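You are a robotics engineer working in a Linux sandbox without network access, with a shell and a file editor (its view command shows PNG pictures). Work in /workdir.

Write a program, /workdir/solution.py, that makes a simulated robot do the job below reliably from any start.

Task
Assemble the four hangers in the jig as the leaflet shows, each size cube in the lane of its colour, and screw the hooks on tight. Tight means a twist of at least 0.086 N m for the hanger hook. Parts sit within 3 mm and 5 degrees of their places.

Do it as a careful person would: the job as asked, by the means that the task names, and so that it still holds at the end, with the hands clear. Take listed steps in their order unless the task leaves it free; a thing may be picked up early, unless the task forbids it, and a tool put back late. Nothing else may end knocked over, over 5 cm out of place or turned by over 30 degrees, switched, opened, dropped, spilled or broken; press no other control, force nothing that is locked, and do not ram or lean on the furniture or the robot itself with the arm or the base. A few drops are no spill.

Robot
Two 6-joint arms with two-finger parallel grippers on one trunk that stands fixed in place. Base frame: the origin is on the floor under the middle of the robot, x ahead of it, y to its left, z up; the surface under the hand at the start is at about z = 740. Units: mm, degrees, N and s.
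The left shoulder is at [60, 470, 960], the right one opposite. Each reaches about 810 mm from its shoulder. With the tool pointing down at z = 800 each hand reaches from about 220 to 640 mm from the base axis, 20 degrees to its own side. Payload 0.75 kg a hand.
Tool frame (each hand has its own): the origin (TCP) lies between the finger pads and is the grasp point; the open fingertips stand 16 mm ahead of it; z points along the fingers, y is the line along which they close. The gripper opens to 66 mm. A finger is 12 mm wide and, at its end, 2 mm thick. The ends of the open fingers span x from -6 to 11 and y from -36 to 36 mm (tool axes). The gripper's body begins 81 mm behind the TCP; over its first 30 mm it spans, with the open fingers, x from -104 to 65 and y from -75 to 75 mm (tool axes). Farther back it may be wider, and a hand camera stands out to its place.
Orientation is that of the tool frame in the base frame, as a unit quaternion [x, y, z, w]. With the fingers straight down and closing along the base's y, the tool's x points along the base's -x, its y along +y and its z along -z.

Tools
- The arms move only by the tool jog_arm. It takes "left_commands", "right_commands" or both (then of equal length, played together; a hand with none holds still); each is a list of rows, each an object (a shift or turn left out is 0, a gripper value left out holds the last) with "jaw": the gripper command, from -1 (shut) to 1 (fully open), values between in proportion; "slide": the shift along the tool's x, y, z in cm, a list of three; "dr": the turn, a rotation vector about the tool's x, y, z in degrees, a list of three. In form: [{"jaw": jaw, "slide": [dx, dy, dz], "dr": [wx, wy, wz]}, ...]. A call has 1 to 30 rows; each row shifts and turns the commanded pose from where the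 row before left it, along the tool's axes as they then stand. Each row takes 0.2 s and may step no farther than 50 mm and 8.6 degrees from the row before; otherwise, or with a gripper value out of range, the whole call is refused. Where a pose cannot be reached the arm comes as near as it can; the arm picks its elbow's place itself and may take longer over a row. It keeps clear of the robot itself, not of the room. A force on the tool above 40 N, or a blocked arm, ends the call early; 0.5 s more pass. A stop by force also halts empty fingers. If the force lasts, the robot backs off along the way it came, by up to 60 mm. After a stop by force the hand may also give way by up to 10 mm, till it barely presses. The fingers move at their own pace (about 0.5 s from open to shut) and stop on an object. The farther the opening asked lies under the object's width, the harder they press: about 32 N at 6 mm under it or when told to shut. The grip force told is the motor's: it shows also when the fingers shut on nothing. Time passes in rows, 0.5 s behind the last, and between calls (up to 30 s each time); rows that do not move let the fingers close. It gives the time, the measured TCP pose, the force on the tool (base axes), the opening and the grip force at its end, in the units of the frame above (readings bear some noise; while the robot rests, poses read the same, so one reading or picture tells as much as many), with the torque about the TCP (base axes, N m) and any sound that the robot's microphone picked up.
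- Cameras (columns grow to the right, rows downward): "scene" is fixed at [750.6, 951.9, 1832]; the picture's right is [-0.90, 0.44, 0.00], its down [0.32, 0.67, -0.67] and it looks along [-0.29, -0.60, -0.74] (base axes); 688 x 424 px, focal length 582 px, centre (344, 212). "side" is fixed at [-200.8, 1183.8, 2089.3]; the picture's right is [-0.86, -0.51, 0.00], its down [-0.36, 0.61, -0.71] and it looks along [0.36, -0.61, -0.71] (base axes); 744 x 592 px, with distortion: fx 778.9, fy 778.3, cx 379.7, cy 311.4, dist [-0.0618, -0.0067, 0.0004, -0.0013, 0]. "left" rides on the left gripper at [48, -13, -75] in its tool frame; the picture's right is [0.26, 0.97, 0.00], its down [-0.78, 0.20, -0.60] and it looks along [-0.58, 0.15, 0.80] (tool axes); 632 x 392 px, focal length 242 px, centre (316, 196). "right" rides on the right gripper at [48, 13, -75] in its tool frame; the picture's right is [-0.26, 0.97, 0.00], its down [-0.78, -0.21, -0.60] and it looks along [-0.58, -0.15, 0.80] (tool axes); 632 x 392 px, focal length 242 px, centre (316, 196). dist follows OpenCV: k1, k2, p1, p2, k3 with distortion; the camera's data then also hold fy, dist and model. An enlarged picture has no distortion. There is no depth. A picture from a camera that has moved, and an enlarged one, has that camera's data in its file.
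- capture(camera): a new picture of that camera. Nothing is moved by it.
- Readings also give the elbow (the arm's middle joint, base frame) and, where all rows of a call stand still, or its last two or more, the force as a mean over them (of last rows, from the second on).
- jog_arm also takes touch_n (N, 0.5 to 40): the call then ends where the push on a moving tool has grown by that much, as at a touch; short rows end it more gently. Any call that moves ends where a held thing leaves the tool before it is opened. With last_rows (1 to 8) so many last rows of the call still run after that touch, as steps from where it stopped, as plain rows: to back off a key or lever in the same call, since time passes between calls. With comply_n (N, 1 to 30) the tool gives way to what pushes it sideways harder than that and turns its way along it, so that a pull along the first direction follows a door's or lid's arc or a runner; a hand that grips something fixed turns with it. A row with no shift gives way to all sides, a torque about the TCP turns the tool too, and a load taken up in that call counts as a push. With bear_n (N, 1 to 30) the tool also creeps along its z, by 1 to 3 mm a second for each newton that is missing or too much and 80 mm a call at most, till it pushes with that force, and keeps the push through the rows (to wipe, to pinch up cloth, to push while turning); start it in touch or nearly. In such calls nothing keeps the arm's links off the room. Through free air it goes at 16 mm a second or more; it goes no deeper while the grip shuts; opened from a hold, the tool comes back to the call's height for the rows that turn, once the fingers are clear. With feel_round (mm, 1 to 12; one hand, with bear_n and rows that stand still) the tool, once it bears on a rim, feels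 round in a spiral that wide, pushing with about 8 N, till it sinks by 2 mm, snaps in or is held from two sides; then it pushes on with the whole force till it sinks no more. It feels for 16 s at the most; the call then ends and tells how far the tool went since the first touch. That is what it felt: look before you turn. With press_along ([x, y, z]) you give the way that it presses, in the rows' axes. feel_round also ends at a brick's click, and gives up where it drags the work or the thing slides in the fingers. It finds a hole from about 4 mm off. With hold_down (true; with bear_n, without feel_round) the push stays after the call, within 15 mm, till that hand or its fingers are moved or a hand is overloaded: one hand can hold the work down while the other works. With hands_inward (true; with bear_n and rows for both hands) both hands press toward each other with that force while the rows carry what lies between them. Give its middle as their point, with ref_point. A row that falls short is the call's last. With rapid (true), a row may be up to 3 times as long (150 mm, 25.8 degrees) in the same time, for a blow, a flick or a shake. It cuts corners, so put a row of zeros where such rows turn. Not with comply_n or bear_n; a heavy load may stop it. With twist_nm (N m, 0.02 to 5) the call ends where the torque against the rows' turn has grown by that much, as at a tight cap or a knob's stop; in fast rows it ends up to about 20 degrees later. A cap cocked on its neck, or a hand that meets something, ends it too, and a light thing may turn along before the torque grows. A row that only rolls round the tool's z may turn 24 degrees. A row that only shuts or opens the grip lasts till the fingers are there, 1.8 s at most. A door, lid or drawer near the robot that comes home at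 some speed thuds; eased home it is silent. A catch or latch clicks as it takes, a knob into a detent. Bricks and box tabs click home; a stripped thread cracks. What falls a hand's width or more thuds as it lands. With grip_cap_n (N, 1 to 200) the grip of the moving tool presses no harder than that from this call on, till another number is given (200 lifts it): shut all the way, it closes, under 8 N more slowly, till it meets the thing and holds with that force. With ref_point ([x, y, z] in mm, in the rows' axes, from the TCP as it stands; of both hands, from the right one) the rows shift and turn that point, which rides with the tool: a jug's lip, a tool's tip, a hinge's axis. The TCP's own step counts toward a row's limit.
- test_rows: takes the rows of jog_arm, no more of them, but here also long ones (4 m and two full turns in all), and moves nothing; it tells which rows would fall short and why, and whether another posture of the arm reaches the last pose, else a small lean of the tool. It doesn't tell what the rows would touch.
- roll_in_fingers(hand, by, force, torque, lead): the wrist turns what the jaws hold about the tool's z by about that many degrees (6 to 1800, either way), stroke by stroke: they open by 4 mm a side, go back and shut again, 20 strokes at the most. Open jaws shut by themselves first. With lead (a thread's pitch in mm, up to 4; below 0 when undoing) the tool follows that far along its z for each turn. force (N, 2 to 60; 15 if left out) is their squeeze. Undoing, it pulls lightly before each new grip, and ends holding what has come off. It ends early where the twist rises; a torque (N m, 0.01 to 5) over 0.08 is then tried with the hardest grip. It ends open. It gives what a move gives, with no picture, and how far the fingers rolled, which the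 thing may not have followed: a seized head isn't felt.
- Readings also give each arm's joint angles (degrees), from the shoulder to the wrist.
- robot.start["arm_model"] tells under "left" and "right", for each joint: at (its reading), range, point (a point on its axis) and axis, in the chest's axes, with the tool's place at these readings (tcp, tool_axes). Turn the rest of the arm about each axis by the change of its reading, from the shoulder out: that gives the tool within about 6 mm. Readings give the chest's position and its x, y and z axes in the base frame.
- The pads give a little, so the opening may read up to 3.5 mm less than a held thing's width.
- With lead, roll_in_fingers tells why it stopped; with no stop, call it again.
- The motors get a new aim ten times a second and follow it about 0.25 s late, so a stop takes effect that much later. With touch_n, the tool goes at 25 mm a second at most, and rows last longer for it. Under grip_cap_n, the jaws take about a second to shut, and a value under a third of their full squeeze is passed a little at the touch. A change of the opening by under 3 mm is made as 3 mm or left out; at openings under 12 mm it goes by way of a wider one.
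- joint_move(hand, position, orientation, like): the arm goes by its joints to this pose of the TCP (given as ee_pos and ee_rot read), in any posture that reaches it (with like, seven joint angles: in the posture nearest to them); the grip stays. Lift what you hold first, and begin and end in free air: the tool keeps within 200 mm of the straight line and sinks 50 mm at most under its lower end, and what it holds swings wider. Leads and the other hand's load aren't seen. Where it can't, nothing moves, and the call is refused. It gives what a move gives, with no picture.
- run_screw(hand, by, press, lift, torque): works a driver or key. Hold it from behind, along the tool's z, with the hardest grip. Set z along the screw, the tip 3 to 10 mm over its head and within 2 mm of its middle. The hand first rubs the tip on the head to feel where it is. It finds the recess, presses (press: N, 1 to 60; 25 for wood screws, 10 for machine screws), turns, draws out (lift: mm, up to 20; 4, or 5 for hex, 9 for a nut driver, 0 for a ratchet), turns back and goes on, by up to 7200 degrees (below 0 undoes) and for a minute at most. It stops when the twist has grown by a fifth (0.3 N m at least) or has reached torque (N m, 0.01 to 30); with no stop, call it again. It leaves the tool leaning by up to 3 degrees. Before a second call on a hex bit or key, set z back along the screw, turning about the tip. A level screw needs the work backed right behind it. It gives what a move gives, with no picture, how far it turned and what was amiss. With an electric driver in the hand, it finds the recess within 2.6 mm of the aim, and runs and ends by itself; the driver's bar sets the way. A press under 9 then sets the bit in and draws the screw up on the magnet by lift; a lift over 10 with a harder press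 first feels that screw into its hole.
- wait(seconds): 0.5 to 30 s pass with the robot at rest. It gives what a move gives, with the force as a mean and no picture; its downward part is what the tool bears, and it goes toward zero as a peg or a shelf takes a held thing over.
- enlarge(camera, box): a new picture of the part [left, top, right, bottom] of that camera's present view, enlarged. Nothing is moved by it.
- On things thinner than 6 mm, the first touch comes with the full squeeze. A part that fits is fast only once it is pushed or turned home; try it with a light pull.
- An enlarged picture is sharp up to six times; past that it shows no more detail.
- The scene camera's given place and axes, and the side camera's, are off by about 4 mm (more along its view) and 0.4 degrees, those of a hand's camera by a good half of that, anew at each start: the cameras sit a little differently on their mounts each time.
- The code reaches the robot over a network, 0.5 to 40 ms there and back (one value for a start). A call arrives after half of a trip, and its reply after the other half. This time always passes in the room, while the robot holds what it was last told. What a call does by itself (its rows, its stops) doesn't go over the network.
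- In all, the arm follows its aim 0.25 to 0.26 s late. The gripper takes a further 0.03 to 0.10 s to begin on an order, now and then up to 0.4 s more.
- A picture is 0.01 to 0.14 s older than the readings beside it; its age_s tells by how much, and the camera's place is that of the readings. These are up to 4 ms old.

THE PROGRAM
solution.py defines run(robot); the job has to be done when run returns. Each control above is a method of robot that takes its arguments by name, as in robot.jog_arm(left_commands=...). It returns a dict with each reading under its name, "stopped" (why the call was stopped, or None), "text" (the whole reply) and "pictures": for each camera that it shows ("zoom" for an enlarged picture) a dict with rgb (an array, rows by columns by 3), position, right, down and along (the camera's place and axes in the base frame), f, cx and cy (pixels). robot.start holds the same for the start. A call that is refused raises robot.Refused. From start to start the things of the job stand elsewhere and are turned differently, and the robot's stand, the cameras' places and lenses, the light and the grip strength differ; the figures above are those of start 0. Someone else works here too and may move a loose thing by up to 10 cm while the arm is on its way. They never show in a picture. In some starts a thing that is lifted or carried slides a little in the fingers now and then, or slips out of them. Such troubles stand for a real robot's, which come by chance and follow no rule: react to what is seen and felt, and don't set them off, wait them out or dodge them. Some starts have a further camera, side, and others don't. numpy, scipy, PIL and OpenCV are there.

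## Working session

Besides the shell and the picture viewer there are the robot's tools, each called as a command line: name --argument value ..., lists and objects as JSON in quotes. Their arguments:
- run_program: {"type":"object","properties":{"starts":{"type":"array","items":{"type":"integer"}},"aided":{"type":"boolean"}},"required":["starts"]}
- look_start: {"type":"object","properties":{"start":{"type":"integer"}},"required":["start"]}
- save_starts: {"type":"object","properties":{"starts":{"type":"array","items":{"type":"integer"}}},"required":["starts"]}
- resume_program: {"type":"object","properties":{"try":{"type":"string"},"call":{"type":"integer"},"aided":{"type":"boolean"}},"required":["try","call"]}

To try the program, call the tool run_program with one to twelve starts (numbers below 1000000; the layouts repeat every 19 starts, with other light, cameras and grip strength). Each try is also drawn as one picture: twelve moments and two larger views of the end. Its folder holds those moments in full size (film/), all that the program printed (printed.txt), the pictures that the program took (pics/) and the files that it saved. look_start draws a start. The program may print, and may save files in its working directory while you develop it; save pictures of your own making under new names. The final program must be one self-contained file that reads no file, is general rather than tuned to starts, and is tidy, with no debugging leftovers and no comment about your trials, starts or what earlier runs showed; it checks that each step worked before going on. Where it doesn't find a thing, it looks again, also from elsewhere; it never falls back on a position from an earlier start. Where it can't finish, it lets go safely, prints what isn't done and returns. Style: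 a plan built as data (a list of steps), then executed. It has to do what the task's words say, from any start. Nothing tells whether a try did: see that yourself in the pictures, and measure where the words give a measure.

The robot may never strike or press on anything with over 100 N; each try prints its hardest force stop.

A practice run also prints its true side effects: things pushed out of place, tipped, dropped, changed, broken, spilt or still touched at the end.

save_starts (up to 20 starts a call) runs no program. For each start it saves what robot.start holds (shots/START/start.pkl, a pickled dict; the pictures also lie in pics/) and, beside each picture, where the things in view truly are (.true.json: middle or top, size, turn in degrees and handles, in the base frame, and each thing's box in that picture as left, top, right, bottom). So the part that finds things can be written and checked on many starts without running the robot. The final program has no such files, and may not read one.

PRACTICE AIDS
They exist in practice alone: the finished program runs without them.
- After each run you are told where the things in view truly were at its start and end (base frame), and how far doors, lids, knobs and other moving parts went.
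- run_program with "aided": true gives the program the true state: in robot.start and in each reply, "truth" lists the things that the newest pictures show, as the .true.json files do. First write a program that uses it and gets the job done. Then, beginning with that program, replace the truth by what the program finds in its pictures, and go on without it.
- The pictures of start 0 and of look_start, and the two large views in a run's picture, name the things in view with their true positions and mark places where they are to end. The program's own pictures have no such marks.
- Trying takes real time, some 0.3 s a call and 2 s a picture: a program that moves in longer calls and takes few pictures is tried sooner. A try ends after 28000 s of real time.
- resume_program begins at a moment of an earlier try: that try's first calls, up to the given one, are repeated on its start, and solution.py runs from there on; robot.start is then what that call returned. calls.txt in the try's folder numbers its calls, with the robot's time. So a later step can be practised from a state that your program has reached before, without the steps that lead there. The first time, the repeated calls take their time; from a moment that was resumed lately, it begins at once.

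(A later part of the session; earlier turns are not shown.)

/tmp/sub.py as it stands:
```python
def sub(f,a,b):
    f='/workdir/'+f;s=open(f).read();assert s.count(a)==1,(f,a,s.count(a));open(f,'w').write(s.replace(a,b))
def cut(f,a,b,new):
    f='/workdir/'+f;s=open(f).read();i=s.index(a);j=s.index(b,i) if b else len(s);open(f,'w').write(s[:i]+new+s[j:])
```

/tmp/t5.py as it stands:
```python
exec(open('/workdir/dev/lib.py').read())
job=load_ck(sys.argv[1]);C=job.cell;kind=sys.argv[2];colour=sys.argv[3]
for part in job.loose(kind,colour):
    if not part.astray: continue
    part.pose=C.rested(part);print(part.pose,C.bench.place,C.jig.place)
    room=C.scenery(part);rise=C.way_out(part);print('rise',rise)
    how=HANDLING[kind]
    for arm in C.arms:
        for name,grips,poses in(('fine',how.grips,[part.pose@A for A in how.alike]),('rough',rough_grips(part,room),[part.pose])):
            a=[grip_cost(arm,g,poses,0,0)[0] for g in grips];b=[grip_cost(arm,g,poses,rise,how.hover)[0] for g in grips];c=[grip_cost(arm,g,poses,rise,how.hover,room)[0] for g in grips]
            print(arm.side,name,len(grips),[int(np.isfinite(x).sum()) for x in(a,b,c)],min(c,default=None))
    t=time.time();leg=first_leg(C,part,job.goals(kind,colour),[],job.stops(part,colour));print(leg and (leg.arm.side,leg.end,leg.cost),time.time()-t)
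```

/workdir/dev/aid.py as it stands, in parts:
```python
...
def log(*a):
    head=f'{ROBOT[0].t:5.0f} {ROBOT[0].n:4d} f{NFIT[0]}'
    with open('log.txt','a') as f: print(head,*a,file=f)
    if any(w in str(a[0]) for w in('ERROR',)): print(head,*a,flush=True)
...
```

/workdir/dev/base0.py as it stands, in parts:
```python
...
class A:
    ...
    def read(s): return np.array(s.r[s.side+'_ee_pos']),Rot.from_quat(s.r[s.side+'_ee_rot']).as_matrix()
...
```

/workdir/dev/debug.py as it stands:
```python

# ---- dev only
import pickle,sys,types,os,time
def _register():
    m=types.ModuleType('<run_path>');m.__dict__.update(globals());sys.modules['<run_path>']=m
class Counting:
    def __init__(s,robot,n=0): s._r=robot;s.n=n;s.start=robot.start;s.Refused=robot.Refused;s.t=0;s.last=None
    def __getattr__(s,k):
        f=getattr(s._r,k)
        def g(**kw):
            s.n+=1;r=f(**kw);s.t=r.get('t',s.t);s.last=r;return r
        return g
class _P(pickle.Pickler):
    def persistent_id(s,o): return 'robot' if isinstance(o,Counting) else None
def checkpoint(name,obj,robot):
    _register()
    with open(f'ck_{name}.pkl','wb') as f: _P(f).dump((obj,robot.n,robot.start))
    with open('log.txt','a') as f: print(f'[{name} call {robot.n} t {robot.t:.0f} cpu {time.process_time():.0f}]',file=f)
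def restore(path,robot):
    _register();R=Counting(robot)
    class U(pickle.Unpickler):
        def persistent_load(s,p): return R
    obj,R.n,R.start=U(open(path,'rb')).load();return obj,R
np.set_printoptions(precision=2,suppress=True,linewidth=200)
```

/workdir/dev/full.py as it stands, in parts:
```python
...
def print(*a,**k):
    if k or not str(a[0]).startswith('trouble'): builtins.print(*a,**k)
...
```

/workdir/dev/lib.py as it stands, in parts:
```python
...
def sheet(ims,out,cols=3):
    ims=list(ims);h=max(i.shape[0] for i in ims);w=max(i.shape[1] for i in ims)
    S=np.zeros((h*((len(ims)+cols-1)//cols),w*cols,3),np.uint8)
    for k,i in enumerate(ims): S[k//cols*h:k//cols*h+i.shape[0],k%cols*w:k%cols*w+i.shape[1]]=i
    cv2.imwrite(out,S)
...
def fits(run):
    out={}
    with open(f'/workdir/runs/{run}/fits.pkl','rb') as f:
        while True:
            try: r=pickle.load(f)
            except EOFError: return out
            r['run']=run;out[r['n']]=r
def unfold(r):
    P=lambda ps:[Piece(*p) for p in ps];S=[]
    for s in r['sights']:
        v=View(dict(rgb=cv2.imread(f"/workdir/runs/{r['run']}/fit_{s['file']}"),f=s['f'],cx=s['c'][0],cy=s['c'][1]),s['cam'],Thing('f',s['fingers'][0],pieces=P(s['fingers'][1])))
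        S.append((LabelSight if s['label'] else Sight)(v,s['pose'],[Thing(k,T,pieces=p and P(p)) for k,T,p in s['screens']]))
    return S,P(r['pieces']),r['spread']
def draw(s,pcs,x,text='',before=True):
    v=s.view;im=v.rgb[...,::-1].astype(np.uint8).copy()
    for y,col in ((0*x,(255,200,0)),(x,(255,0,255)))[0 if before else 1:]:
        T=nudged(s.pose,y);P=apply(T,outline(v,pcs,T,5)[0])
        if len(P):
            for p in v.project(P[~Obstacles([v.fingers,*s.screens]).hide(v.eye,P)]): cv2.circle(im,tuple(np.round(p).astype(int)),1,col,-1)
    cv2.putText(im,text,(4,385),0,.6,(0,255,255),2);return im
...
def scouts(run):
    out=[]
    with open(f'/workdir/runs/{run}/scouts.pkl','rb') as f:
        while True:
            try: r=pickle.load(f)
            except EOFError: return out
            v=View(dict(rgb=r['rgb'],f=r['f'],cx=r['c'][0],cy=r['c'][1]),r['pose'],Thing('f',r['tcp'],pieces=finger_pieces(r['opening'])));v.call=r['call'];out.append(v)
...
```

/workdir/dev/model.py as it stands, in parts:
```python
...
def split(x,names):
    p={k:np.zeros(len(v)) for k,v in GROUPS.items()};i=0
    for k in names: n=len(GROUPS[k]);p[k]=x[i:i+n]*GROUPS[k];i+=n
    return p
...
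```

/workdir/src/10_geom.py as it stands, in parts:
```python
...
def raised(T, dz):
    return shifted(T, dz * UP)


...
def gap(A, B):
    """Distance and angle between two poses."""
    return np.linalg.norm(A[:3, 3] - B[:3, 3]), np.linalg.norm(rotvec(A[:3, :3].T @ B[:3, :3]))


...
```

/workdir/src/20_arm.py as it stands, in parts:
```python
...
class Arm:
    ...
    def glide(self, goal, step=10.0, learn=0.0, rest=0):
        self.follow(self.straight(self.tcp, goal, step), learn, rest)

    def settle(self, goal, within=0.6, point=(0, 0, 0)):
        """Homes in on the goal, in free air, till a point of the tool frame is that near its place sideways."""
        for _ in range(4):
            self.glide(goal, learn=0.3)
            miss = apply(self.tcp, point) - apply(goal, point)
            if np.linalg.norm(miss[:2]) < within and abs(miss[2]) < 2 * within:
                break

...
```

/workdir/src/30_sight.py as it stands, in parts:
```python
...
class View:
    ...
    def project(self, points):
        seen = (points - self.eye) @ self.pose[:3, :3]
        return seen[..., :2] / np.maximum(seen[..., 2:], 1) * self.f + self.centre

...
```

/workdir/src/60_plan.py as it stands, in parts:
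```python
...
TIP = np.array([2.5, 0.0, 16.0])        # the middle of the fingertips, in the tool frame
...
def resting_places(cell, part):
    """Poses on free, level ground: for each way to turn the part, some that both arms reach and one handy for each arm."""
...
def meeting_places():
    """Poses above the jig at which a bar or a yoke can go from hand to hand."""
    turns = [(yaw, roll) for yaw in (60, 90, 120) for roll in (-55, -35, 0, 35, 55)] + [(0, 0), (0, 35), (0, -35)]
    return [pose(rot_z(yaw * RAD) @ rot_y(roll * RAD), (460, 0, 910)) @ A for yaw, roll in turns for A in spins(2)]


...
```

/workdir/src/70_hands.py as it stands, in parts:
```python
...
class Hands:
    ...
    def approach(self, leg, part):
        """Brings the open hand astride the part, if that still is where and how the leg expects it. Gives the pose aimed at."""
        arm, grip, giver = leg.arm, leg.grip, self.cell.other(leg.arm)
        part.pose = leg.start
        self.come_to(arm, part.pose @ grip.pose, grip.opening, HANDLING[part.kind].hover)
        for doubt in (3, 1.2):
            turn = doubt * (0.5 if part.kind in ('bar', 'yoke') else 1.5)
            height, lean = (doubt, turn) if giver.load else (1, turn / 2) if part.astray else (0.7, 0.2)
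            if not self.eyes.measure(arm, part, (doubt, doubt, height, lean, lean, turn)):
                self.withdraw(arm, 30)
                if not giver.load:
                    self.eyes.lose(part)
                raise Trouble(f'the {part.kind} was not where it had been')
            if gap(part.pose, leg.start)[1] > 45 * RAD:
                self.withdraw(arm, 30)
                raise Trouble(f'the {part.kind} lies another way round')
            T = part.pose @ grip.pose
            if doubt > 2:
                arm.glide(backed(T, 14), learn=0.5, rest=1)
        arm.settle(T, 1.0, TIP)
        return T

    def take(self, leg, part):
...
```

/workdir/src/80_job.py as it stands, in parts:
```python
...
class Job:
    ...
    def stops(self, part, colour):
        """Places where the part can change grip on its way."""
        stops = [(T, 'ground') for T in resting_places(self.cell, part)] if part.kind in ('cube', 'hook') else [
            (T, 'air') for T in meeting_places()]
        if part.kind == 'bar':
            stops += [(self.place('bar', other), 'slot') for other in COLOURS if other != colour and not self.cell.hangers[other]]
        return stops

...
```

```bash
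cd /workdir; awk '$2>=1175 && $2<=1260' runs/055_start420/log.txt | cut -c1-150 | grep -v "tour\|jig seen" | head -60; grep -n "DROPPED hook" -A0 runs/055_start4{10,11,17,15}/log.txt
```

```text
 1763 1175 f660    measure hook [ 0.1   0.31 -0.21] [-0.11  0.04  1.32] 0.74 557 
 1768 1182 f664    hold hook [ 0.11 -0.43  1.17] [-0.25 -0.3  -0.53] 0.73 0.73 589 12.1 
 1770 1183 f664 DROPPED hook [ 357.29 -292.62  814.29]
 1770 1183 f664 TROUBLE injected drop
 1798 1201 f664      guess 1.86 [ 525.38 -196.11  763.23] [-0.93  0.    0.36]
 1798 1201 f665    stray hook [ 526.92 -198.32  770.13] 0.46 247
 1798 1201 f665      guess 1.85 [ 555.66 -187.24  754.84] [-0.96 -0.03  0.29]
 1798 1201 f666    stray hook [ 560.07 -189.72  752.61] 0.41 90
 1798 1201 f666      guess 1.79 [ 437.07 -194.99  762.02] [ 0.92 -0.03  0.4 ]
 1798 1201 f667    stray hook [ 437.72 -198.42  761.85] 0.45 237
 1798 1201 f667      guess 1.75 [ 534.21 -196.79  754.41] [-0.85 -0.    0.53]
 1798 1201 f668    stray hook [ 530.64 -197.88  752.24] 0.5 115
 1798 1201 f668      guess 1.75 [ 455.61 -188.62  754.66] [0.96 0.02 0.29]
 1798 1201 f669    stray hook [ 459.71 -187.4   757.45] 0.34 209
 1812 1208 f672    examine hook [ 528.46 -198.97  768.42] [-0.98 -0.01  0.22] 0.28 549
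 1838 1222 f677    examine hook [ 437.14 -199.53  762.74] [ 0.93 -0.    0.38] 0.25 556
 1863 1237 f677      guess 2.67 [ 548.21 -189.67  761.76] [-0.99 -0.04  0.14]
 1863 1237 f678    stray hook [ 544.28 -188.27  759.59] 0.43 191
 1863 1237 f678      guess 2.66 [ 568.02 -189.4   760.43] [-0.98 -0.05  0.17]
 1863 1237 f679    stray hook [ 569.37 -190.77  761.38] 0.43 197
 1863 1237 f679      guess 2.64 [ 574.5  -187.53  761.08] [-0.98 -0.04  0.17]
 1863 1237 f680    stray hook [ 574.61 -185.26  758.86] 0.35 157
 1863 1237 f680      guess 2.63 [ 559.2  -184.97  752.65] [-0.93 -0.14  0.35]
 1863 1237 f681    stray hook [ 560.87 -186.41  754.71] 0.44 207
 1863 1237 f681      guess 2.63 [ 531.64 -188.07  757.48] [-0.95 -0.    0.31]
 1863 1237 f682    stray hook [ 531.51 -186.5   757.48] 0.45 161
runs/055_start410/log.txt:380: 1117  771 f427 DROPPED hook [565.35 -25.48 875.82]
--
runs/055_start411/log.txt:480: 1495 1036 f546 DROPPED hook [388.19  -3.3  869.74]
--
runs/055_start417/log.txt:356: 1042  726 f414 DROPPED hook [560.7   -0.34 895.84]
--
runs/055_start415/log.txt:540: 1627 1128 f626 DROPPED hook [ 509.9  -145.7   870.05]
```

```bash
cd /workdir; cat > /tmp/a1.py <<'E'
exec(open('/workdir/dev/lib.py').read())
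ims=[]
for run,a,b,P in (('055_start420',1184,1202,(355,-293,785)),('055_start410',772,790,(540,-60,790)),('055_start417',727,745,(552,-15,780))):
    V=[v for v in scouts(run) if a<=v.call<=b]
    for v in V[:6]:
        im=v.rgb[...,::-1].astype(np.uint8).copy();p=v.project(np.array(P,float)).astype(int)
        x0=int(np.clip(p[0]-75,0,632-150));y0=int(np.clip(p[1]-75,0,392-150))
        ims.append(cv2.resize(im[y0:y0+150,x0:x0+150],None,fx=2.1,fy=2.1,interpolation=cv2.INTER_CUBIC))
sheet(ims,'/tmp/s.png',6)
E
python3 /tmp/a1.py
```

```text
(no output)
```

View /tmp/s.png

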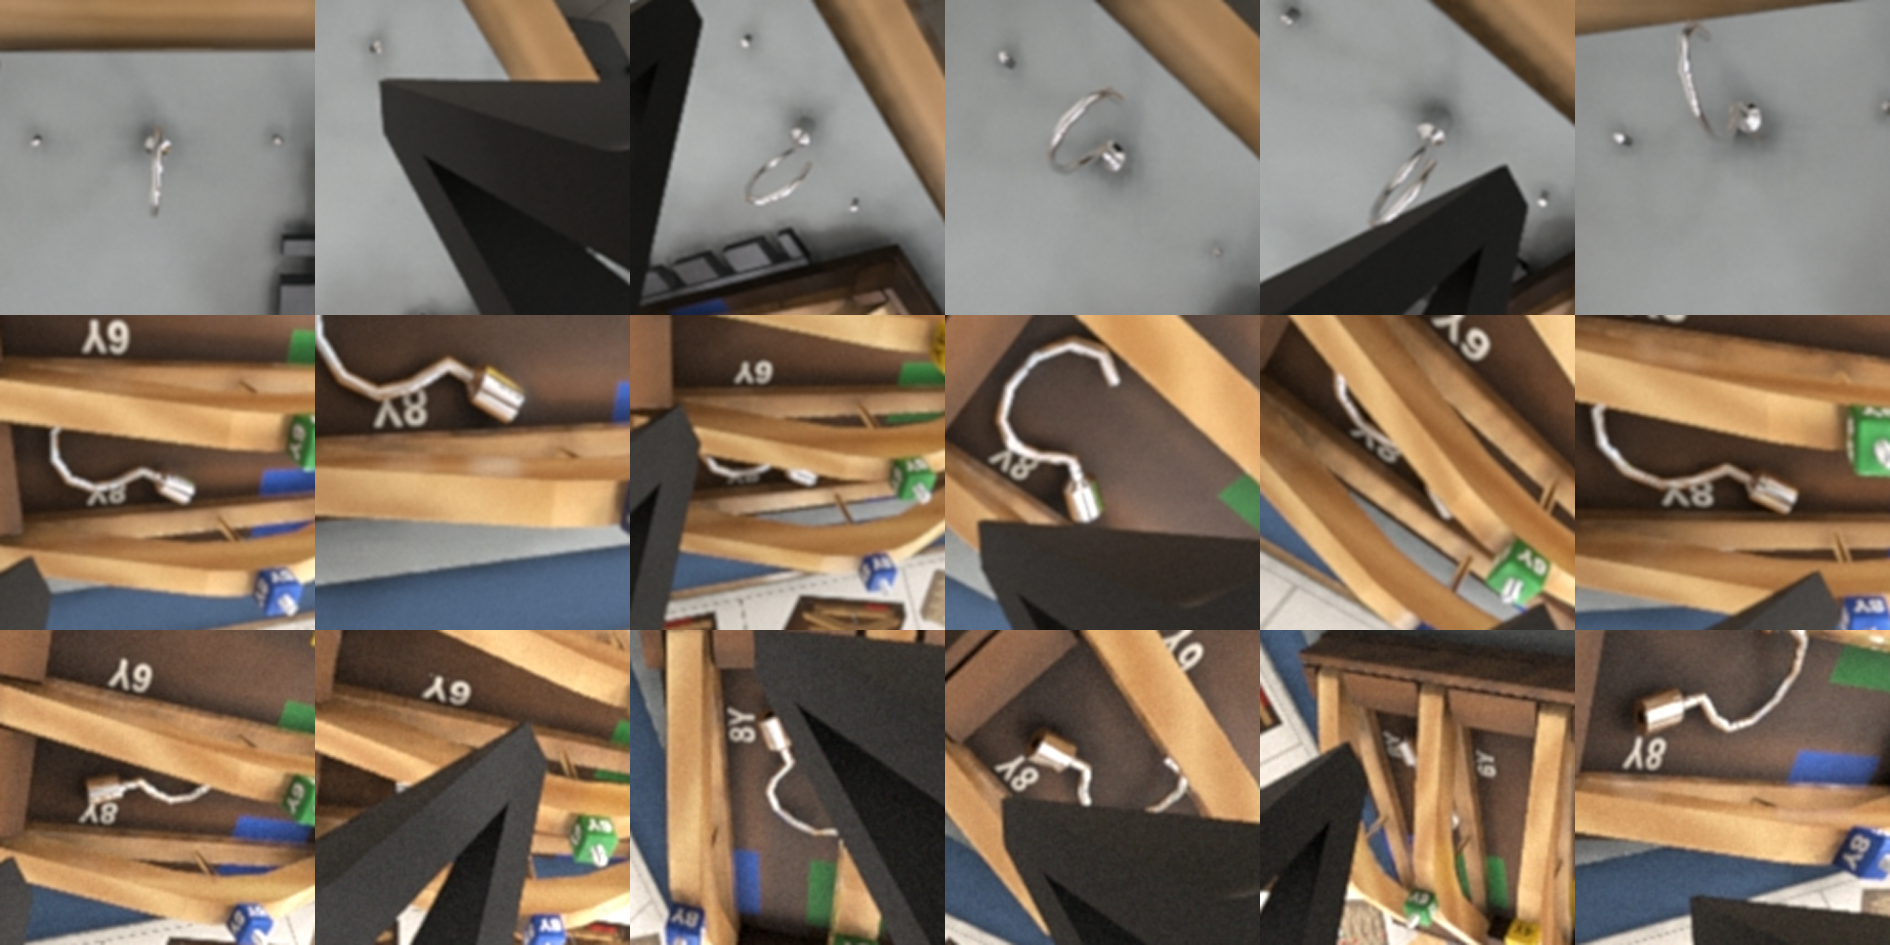

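```bash
cd /workdir; for f in runs/*/log.txt; do awk -v f=$f '/: (left|right) from/{leg=$0; sub(/^ *[0-9]+ +[0-9]+ f[0-9]+ /,"",leg); sub(/tilt.*/,"",leg)} /held thing left/{r=$0; sub(/.*stopped in/,"",r); sub(/\(.*/,"",r); w=1; printf "%s %s|%s", substr(f,6,12), r, leg} w&&/examine/{e=$0; sub(/.*examine/,"",e)} w&&/slipped out/{print " ->" e; w=0;e=""}' $f; done | sed 's/  */ /g' | cut -c1-200
```

```text
049_start202 row 1 |hook blue: right from [ 304.77 -173.67 752.01] to [520.52 30.29 852.2 ] place 049_start216 row 1 |hook yellow: right from [ 308.18 -344.09 752.01] to [386.9 -72.35 852.2 ] place 05
054_start406 row 7 |bar green: left from [502.82 229.69 752.15] to [455.97 -72.2 766.2 ] place -> bar [497.3 229.81 757.55] [ 0.85 -0.01 0.53] 0.8 589
054_start406 row 16 |yoke yellow: right from [ 387.93 -366.63 752.08] to [385.78 -72.33 778.2 ] place -> yoke [ 412.11 -169.58 763.35] [-0. -0.02 1. ] 0.81 661
055_start411 row 6 |yoke red: right from [ 495.38 -272.36 752.32] to [311. 30.27 778.2 ] place -> yoke [ 498.15 -273.52 772.33] [-0.97 -0.03 -0.25] 0.67 582
055_start413 row 5 |bar yellow: left from [497.16 186.34 752.22] to [466.46 -90.3 766.2 ] place -> bar [499.63 186.69 754.18] [-0.42 -0. 0.91] 0.73 542
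055_start413 row 6 |cube red: right from [326.58 -74.45 774.2 ] to [536.45 -89.17 844.2 ] place -> cube [326.72 -73.44 773.55] [-0.01 -0.01 1. ] 0.73 297
055_start415 row 6 |bar red: left from [494.66 186.35 752.2 ] to [ 368.45 -117.98 766.2 ] place -> bar [499.31 187.69 757.31] [-0.81 -0.01 0.59] 0.76 590
055_start415 row 9 |cube yellow: left from [356.29 359.97 748. ] to [ 438.53 -116.63 844.2 ] place -> cube [411.87 379.49 748.45] [0.02 0.04 1. ] 0.56 294
```

```bash
cd /workdir; cat > /tmp/e.py <<'E'
exec(open('/tmp/sub.py').read())
sub('src/70_hands.py','''        arm.settle(T, 1.0, TIP)
        return T
''','''        free = arm.force[2]
        arm.settle(T, 1.0, TIP)
        for _ in range(4):
            if arm.force[2] > free + 5:        # the fingertips have met the ground
                log('   touched', arm.force)
                T = raised(T, 1.3)
                arm.glide(T)
        return T
''')
sub('src/80_job.py','''        stops = [(T, 'ground') for T in resting_places(self.cell, part)] if part.kind in ('cube', 'hook') else [
            (T, 'air') for T in meeting_places()]
''','''        if part.kind in ('cube', 'hook'):
            return [(T, 'ground') for T in resting_places(self.cell, part) if gap(T, part.pose)[0] > 25]
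        stops = [(T, 'air') for T in meeting_places()]
''')
E
python3 /tmp/e.py; for a in "055_start415/ck_hook_red_t1.pkl hook red" "055_start411/ck_hook_red_t1.pkl hook red" "055_start412/ck_yoke_red_t1.pkl yoke red" "055_start414/ck_yoke_red_t1.pkl yoke red" "055_start413/ck_bar_blue_t1.pkl bar blue" "055_start418/ck_bar_red_t1.pkl bar red"; do echo "== $a"; python3 /tmp/t5.py $a; done
```

```text
== 055_start415/ck_hook_red_t1.pkl hook red
[[   0.87   -0.27    0.42  491.72]
 [   0.42   -0.06   -0.9  -257.32]
 [   0.27    0.96    0.07  758.48]
 [   0.      0.      0.      1.  ]] [523.09 186.61   0.  ] [ 473.58 -116.17  766.2 ]
rise 43
left fine 48 [0, 0, 0] inf
left rough 0 [0, 0, 0] None
right fine 48 [6, 6, 0] inf
right rough 0 [0, 0, 0] None
None 3.9062798023223877
== 055_start411/ck_hook_red_t1.pkl hook red
[[ -0.89   0.44  -0.13 404.1 ]
 [ -0.15  -0.01   0.99 -57.63]
 [  0.44   0.9    0.08 772.67]
 [  0.     0.     0.     1.  ]] [468.67 332.96   0.  ] [415.74  30.31 766.2 ]
rise 67
left fine 48 [6, 6, 0] inf
left rough 0 [0, 0, 0] None
right fine 48 [0, 0, 0] inf
right rough 0 [0, 0, 0] None
None 5.851966142654419
== 055_start412/ck_yoke_red_t1.pkl yoke red
[[  0.89  -0.06  -0.45 598.99]
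 [ -0.05  -1.     0.03 -91.32]
 [ -0.46  -0.01  -0.89 821.1 ]
 [  0.     0.     0.     1.  ]] [567.64 235.4    0.  ] [504.15 -71.17 766.2 ]
rise 37
left fine 86 [0, 0, 0] inf
left rough 0 [0, 0, 0] None
right fine 86 [0, 0, 0] inf
right rough 0 [0, 0, 0] None
None 4.5739641189575195
== 055_start414/ck_yoke_red_t1.pkl yoke red
[[   0.01    0.08   -1.    714.36]
 [  -0.01   -1.     -0.08 -225.46]
 [  -1.      0.01   -0.01  747.98]
 [   0.      0.      0.      1.  ]] [518.58 288.69   0.  ] [470.13 -14.68 766.2 ]
rise 100
left fine 86 [0, 0, 0] inf
left rough 0 [0, 0, 0] None
right fine 86 [0, 0, 0] inf
right rough 0 [0, 0, 0] None
None 4.374012231826782
== 055_start413/ck_bar_blue_t1.pkl bar blue
[[ -0.5   -0.08   0.86 554.59]
 [  0.11   0.98   0.15 -39.77]
 [ -0.86   0.17  -0.48 791.04]
 [  0.     0.     0.     1.  ]] [469.86 186.18   0.  ] [431.17 -90.72 766.2 ]
rise 100
left fine 162 [0, 0, 0] inf
left rough 9 [0, 0, 0] inf
right fine 162 [0, 0, 0] inf
right rough 9 [0, 0, 0] inf
None 11.23123288154602
== 055_start418/ck_bar_red_t1.pkl bar red
[[  0.02   0.04   1.   595.78]
 [ -0.04  -1.     0.04  36.07]
 [  1.    -0.04  -0.02 764.36]
 [  0.     0.     0.     1.  ]] [518.18 285.7    0.  ] [454.6  -37.76 766.2 ]
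rise 100
left fine 162 [0, 0, 0] inf
left rough 22 [5, 5, 1] 2.6830094140035357
right fine 162 [0, 0, 0] inf
right rough 22 [0, 0, 0] inf
None 11.271016597747803
```

```bash
cd /workdir; cat > /tmp/a1.py <<'E'
exec(open('/workdir/dev/lib.py').read())
import re
ims=[]
for run,call in (('055_start415',1593),('055_start411',1437),('055_start412',645),('055_start414',728),('055_start413',593),('055_start418',537)):
    n=[int(l.split()[2][1:]) for l in open(f'/workdir/runs/{run}/log.txt') if ' examine ' in l and int(l.split()[1])<=call][-1]
    r=fits(run)[n];S,pcs,sp=unfold(r)
    ims+=[draw(s,pcs,r['nudge'],f"{run[-3:]} {r['share']:.2f}",False) for s in S][:2]
sheet(ims,'/tmp/s.png',3)
E
python3 /tmp/a1.py
```

```text
(no output)
```

View /tmp/s.png

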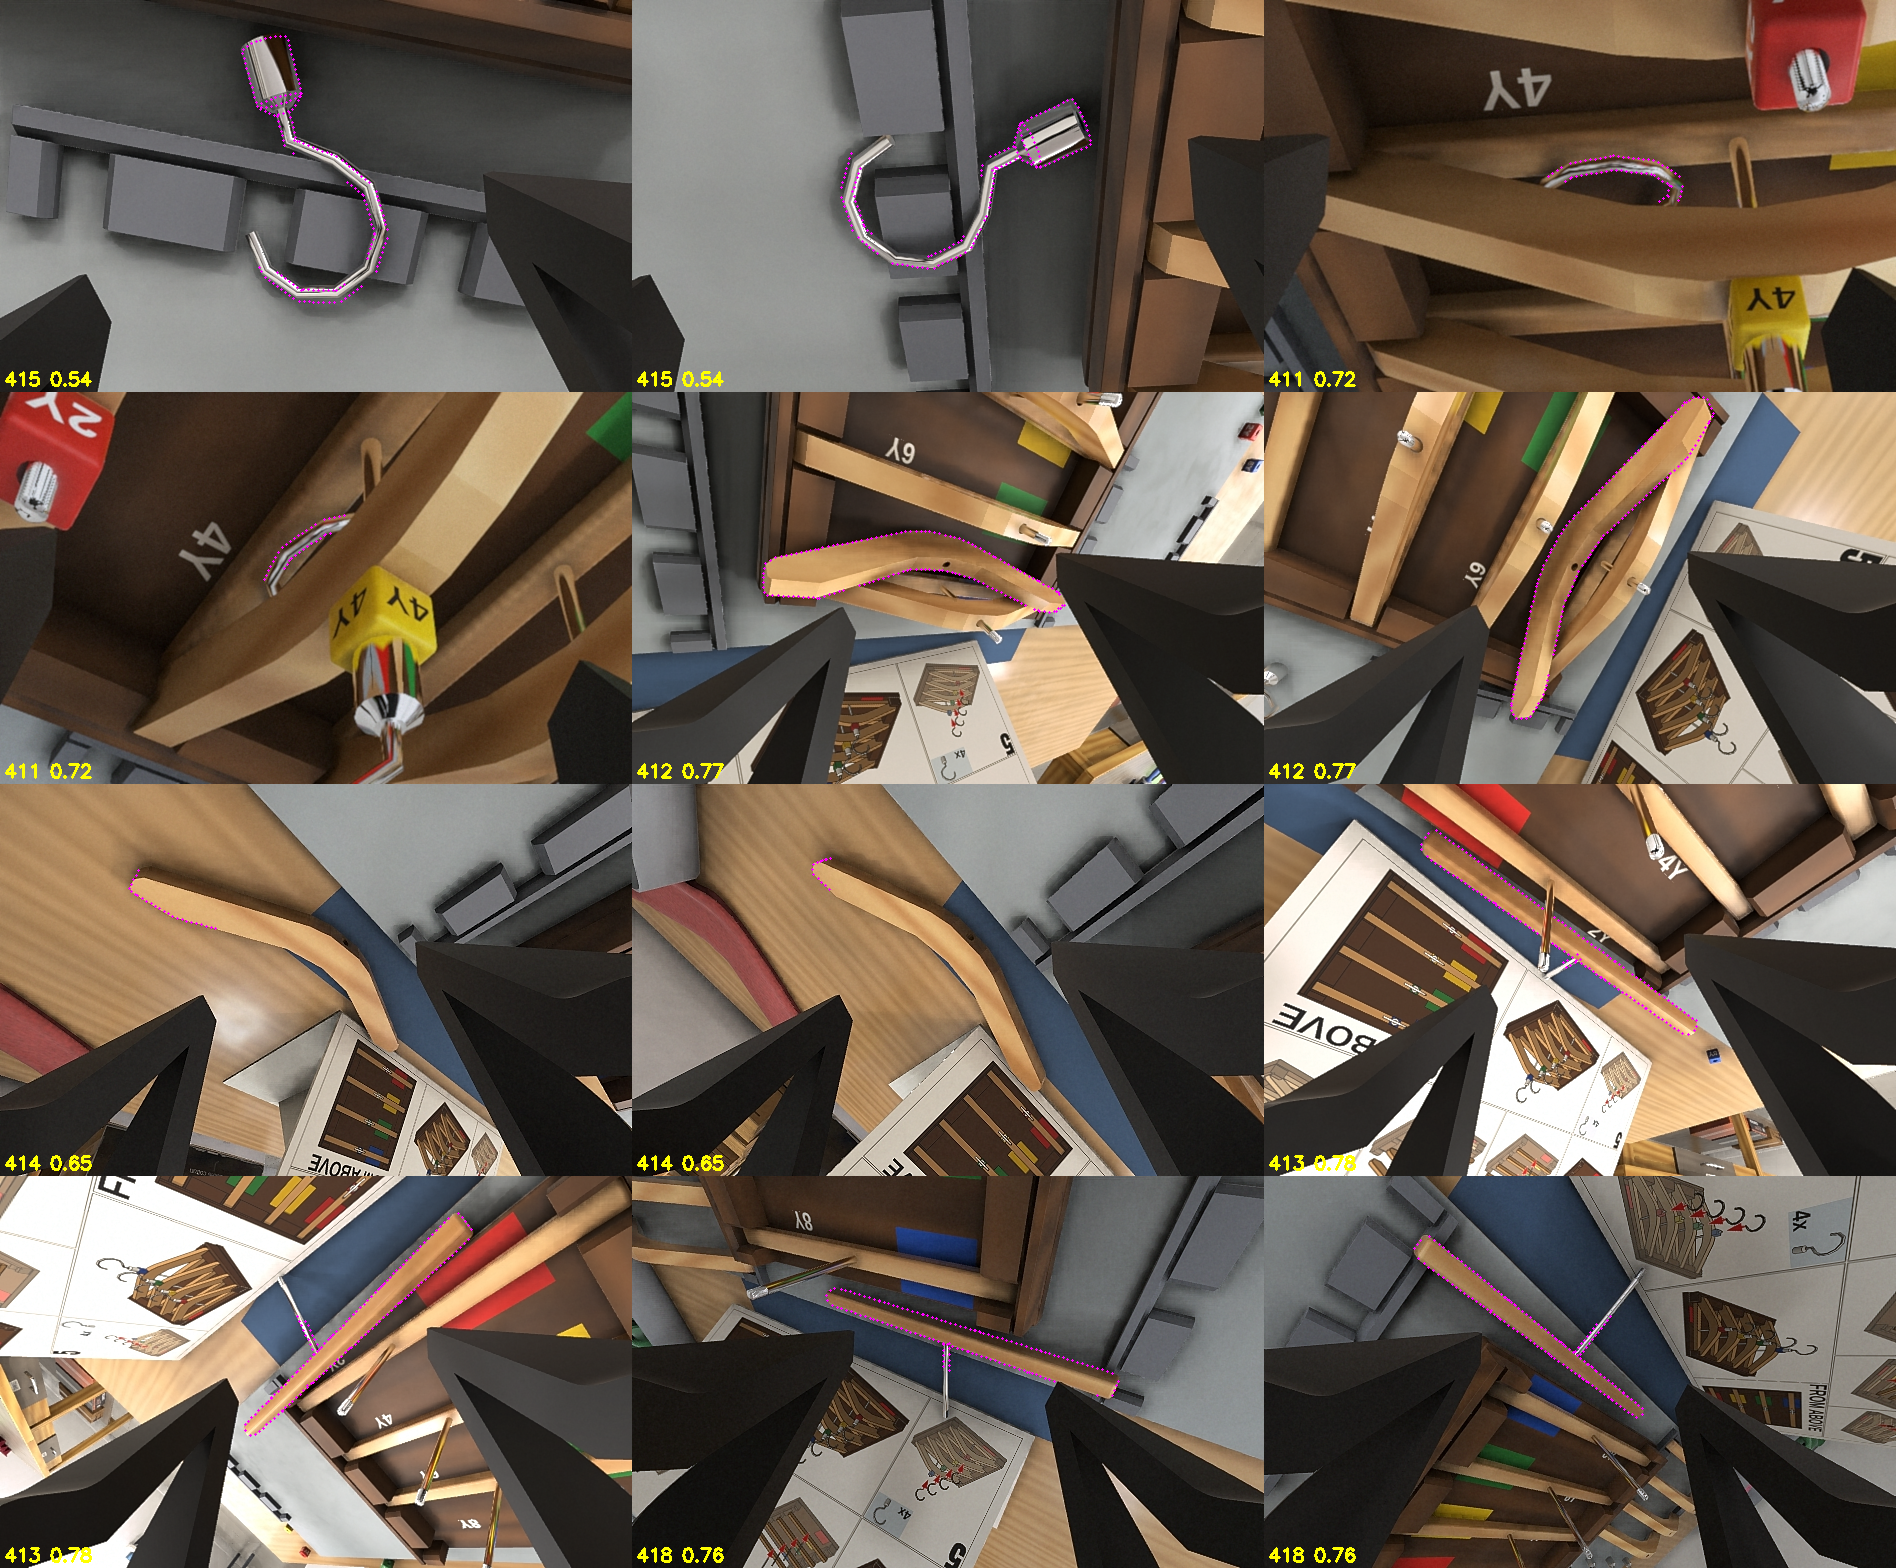

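```bash
cd /workdir; cat > /tmp/cases.py <<'E'
import re,glob,os
def cases(kind):
    out=[]
    for f in sorted(glob.glob('/workdir/runs/*/log.txt')):
        run=f.split('/')[-2];L=open(f).read().split('\n')
        for i,l in enumerate(L):
            if f'DROPPED {kind}' in l:
                call=int(l.split()[1]);near=[float(x) for x in re.findall(r'-?\d+\.?\d*',l.split(kind)[1])]
                ck=next((m.group(1) for k in L[i:i+4] if (m:=re.match(r'\[(\S+_t\d)',k))),None);truth=None;first=None
                for k in L[i+1:]:
                    if 'guess' in k and first is None: first=int(k.split()[1])
                    if ' examine '+kind in k: e=[float(x) for x in re.findall(r'-?\d+\.?\d*',k.split(kind)[1])]
                    if 'NOT FOUND' in k: break
                    if 'slipped out' in k: truth=e;break
                if ck and os.path.exists(f'/workdir/runs/{run}/ck_{ck}.pkl'): out.append((run,ck,call,first,near,truth))
    return out
if __name__=='__main__':
    for c in cases('hook'): print(c)
E
python3 /tmp/cases.py
```

```text
('042_start104', 'hook_red_t0', 774, 792, [520.15, -89.7, 875.94], [505.51, -162.11, 770.84, 0.06, -0.86, 0.51, 0.59, 651.0])
('042_start108', 'hook_red_t0', 1259, 1277, [469.94, -281.32, 939.54], [469.55, -321.04, 751.79, 0.0, 0.01, 1.0, 0.63, 585.0])
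('042_start111', 'hook_red_t0', 1431, 1449, [377.09, -132.85, 873.56], [381.92, -158.12, 770.71, 0.58, -0.79, 0.2, 0.56, 413.0])
('042_start97', 'hook_green_t0', 959, 977, [426.76, -210.1, 903.07], None)
('042_start98', 'hook_red_t1', 1330, 1348, [362.18, -24.89, 885.99], None)
('055_start410', 'hook_blue_t0', 771, 789, [565.35, -25.48, 875.82], None)
('055_start411', 'hook_yellow_t0', 1036, 1054, [388.19, -3.3, 869.74], [403.0, -58.81, 771.63, -0.08, 0.97, 0.24, 0.59, 673.0])
('055_start412', 'hook_blue_t0', 839, 857, [497.41, -259.31, 879.23], [490.03, -278.29, 757.98, -0.2, 0.98, 0.05, 0.55, 510.0])
('055_start414', 'hook_yellow_t0', 1119, 1138, [444.98, -67.37, 866.4], [463.77, -93.11, 768.78, 0.63, -0.32, 0.7, 0.62, 702.0])
('055_start415', 'hook_green_t0', 1128, 1146, [509.9, -145.7, 870.05], [491.59, -257.07, 757.07, 0.47, -0.88, 0.05, 0.59, 485.0])
('055_start416', 'hook_yellow_t0', 1467, 1485, [431.39, -32.4, 872.17], [457.26, -126.19, 797.45, -0.05, 0.92, -0.39, 0.51, 608.0])
('055_start417', 'hook_blue_t0', 726, 744, [560.7, -0.34, 895.84], None)
('055_start418', 'hook_yellow_t0', 1022, 1040, [364.66, -275.61, 839.95], [365.25, -259.61, 760.54, 0.54, 0.83, -0.1, 0.55, 769.0])
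('055_start420', 'hook_blue_t0', 1183, 1201, [357.29, -292.62, 814.29], None)
```

```bash
cd /workdir; ls; wc -l src/*.py dev/*.py; cat mk.sh; cat /tmp/cases.py; cat /tmp/a4.py
```

```text
__pycache__
dev
dump.py
ev.sh
mk.sh
mont.py
old
p.sh
pics
runs
shots
solution.py
src
start0
sum.sh
   151 src/10_geom.py
   189 src/15_shapes.py
   228 src/20_arm.py
   244 src/30_sight.py
   183 src/35_find.py
   115 src/36_strays.py
    54 src/40_calib.py
   174 src/50_cell.py
   283 src/60_plan.py
   423 src/65_eyes.py
   442 src/70_hands.py
   213 src/80_job.py
    60 dev/aid.py
    83 dev/aided.py
    71 dev/arm1.py
    41 dev/base0.py
    19 dev/cam0.py
    24 dev/debug.py
    32 dev/drops.py
    62 dev/full.py
    28 dev/kin0.py
   120 dev/lib.py
    66 dev/model.py
    33 dev/obs.py
    19 dev/plot.py
    79 dev/pnp0.py
     5 dev/probe1.py
    11 dev/probe10.py
    17 dev/probe11.py
    35 dev/probe12.py
     8 dev/probe13.py
    74 dev/probe2.py
    39 dev/probe3.py
    22 dev/probe4.py
    17 dev/probe5.py
    31 dev/probe6.py
     9 dev/probe7.py
     4 dev/probe8.py
    15 dev/probe9.py
    17 dev/stats.py
  3740 total
#!/bin/bash
# mk.sh probe [checkpoint-file] [last step]
cd /workdir; (cat src/*.py dev/debug.py dev/aid.py; echo "RESUME='${2:+/workdir/runs/$2}';STOP='$3'"; cat dev/$1.py) > solution.py; python3 -m py_compile solution.py
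import re,glob,os
def cases(kind):
    out=[]
    for f in sorted(glob.glob('/workdir/runs/*/log.txt')):
        run=f.split('/')[-2];L=open(f).read().split('\n')
        for i,l in enumerate(L):
            if f'DROPPED {kind}' in l:
                call=int(l.split()[1]);near=[float(x) for x in re.findall(r'-?\d+\.?\d*',l.split(kind)[1])]
                ck=next((m.group(1) for k in L[i:i+4] if (m:=re.match(r'\[(\S+_t\d)',k))),None);truth=None;first=None
                for k in L[i+1:]:
                    if 'guess' in k and first is None: first=int(k.split()[1])
                    if ' examine '+kind in k: e=[float(x) for x in re.findall(r'-?\d+\.?\d*',k.split(kind)[1])]
                    if 'NOT FOUND' in k: break
                    if 'slipped out' in k: truth=e;break
                if ck and os.path.exists(f'/workdir/runs/{run}/ck_{ck}.pkl'): out.append((run,ck,call,first,near,truth))
    return out
if __name__=='__main__':
    for c in cases('hook'): print(c)
exec(open('/workdir/dev/lib.py').read())
job=load_ck('054_start400/ck_bar_red_t1.pkl');C=job.cell
V=[v for v in scouts('054_start400') if 246<v.call<262]
bar=[p for p in C.loose() if p.astray][0];C.things.remove(bar)
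near=bar.place;low,high=near[:2]-130,near[:2]+130
known=C.backdrop();t=time.time()
for T in islice(stray_poses(V,known,C.floors(),'bar','',np.r_[low-60,TABLE_Z-4],np.r_[high+60,900]),5):
    part=Thing('bar',T);fit,P=refit(part,[T],[(v,known) for v in V],(3,3,3,3,3,3));print(P[:3,3],P[:3,2],fit.share,fit.sought,fit.agreeing-.4*fit.sought)
print(time.time()-t)
F=fits('054_start400');r=F[165];S,pcs,sp=unfold(r)
stands=[(s.view,s.screens) for s in S]
inner=np.concatenate(list(cores('bar','').values()))
for roll in degrees(0,345,15):
    T=bar.pose@pose(p=6*UP)@pose(rot_y(roll))@pose(p=-6*UP)
    if C.floors().clearance(apply(T,inner))>-5:
        fit,P=refit(bar,[T],stands,(3,3,3,3.9,3.9,3.9));print(round(roll/RAD),P[:3,3],P[:3,2],round(fit.share,2),fit.sought,round(fit.agreeing-.4*fit.sought))
print(time.time()-t)
```

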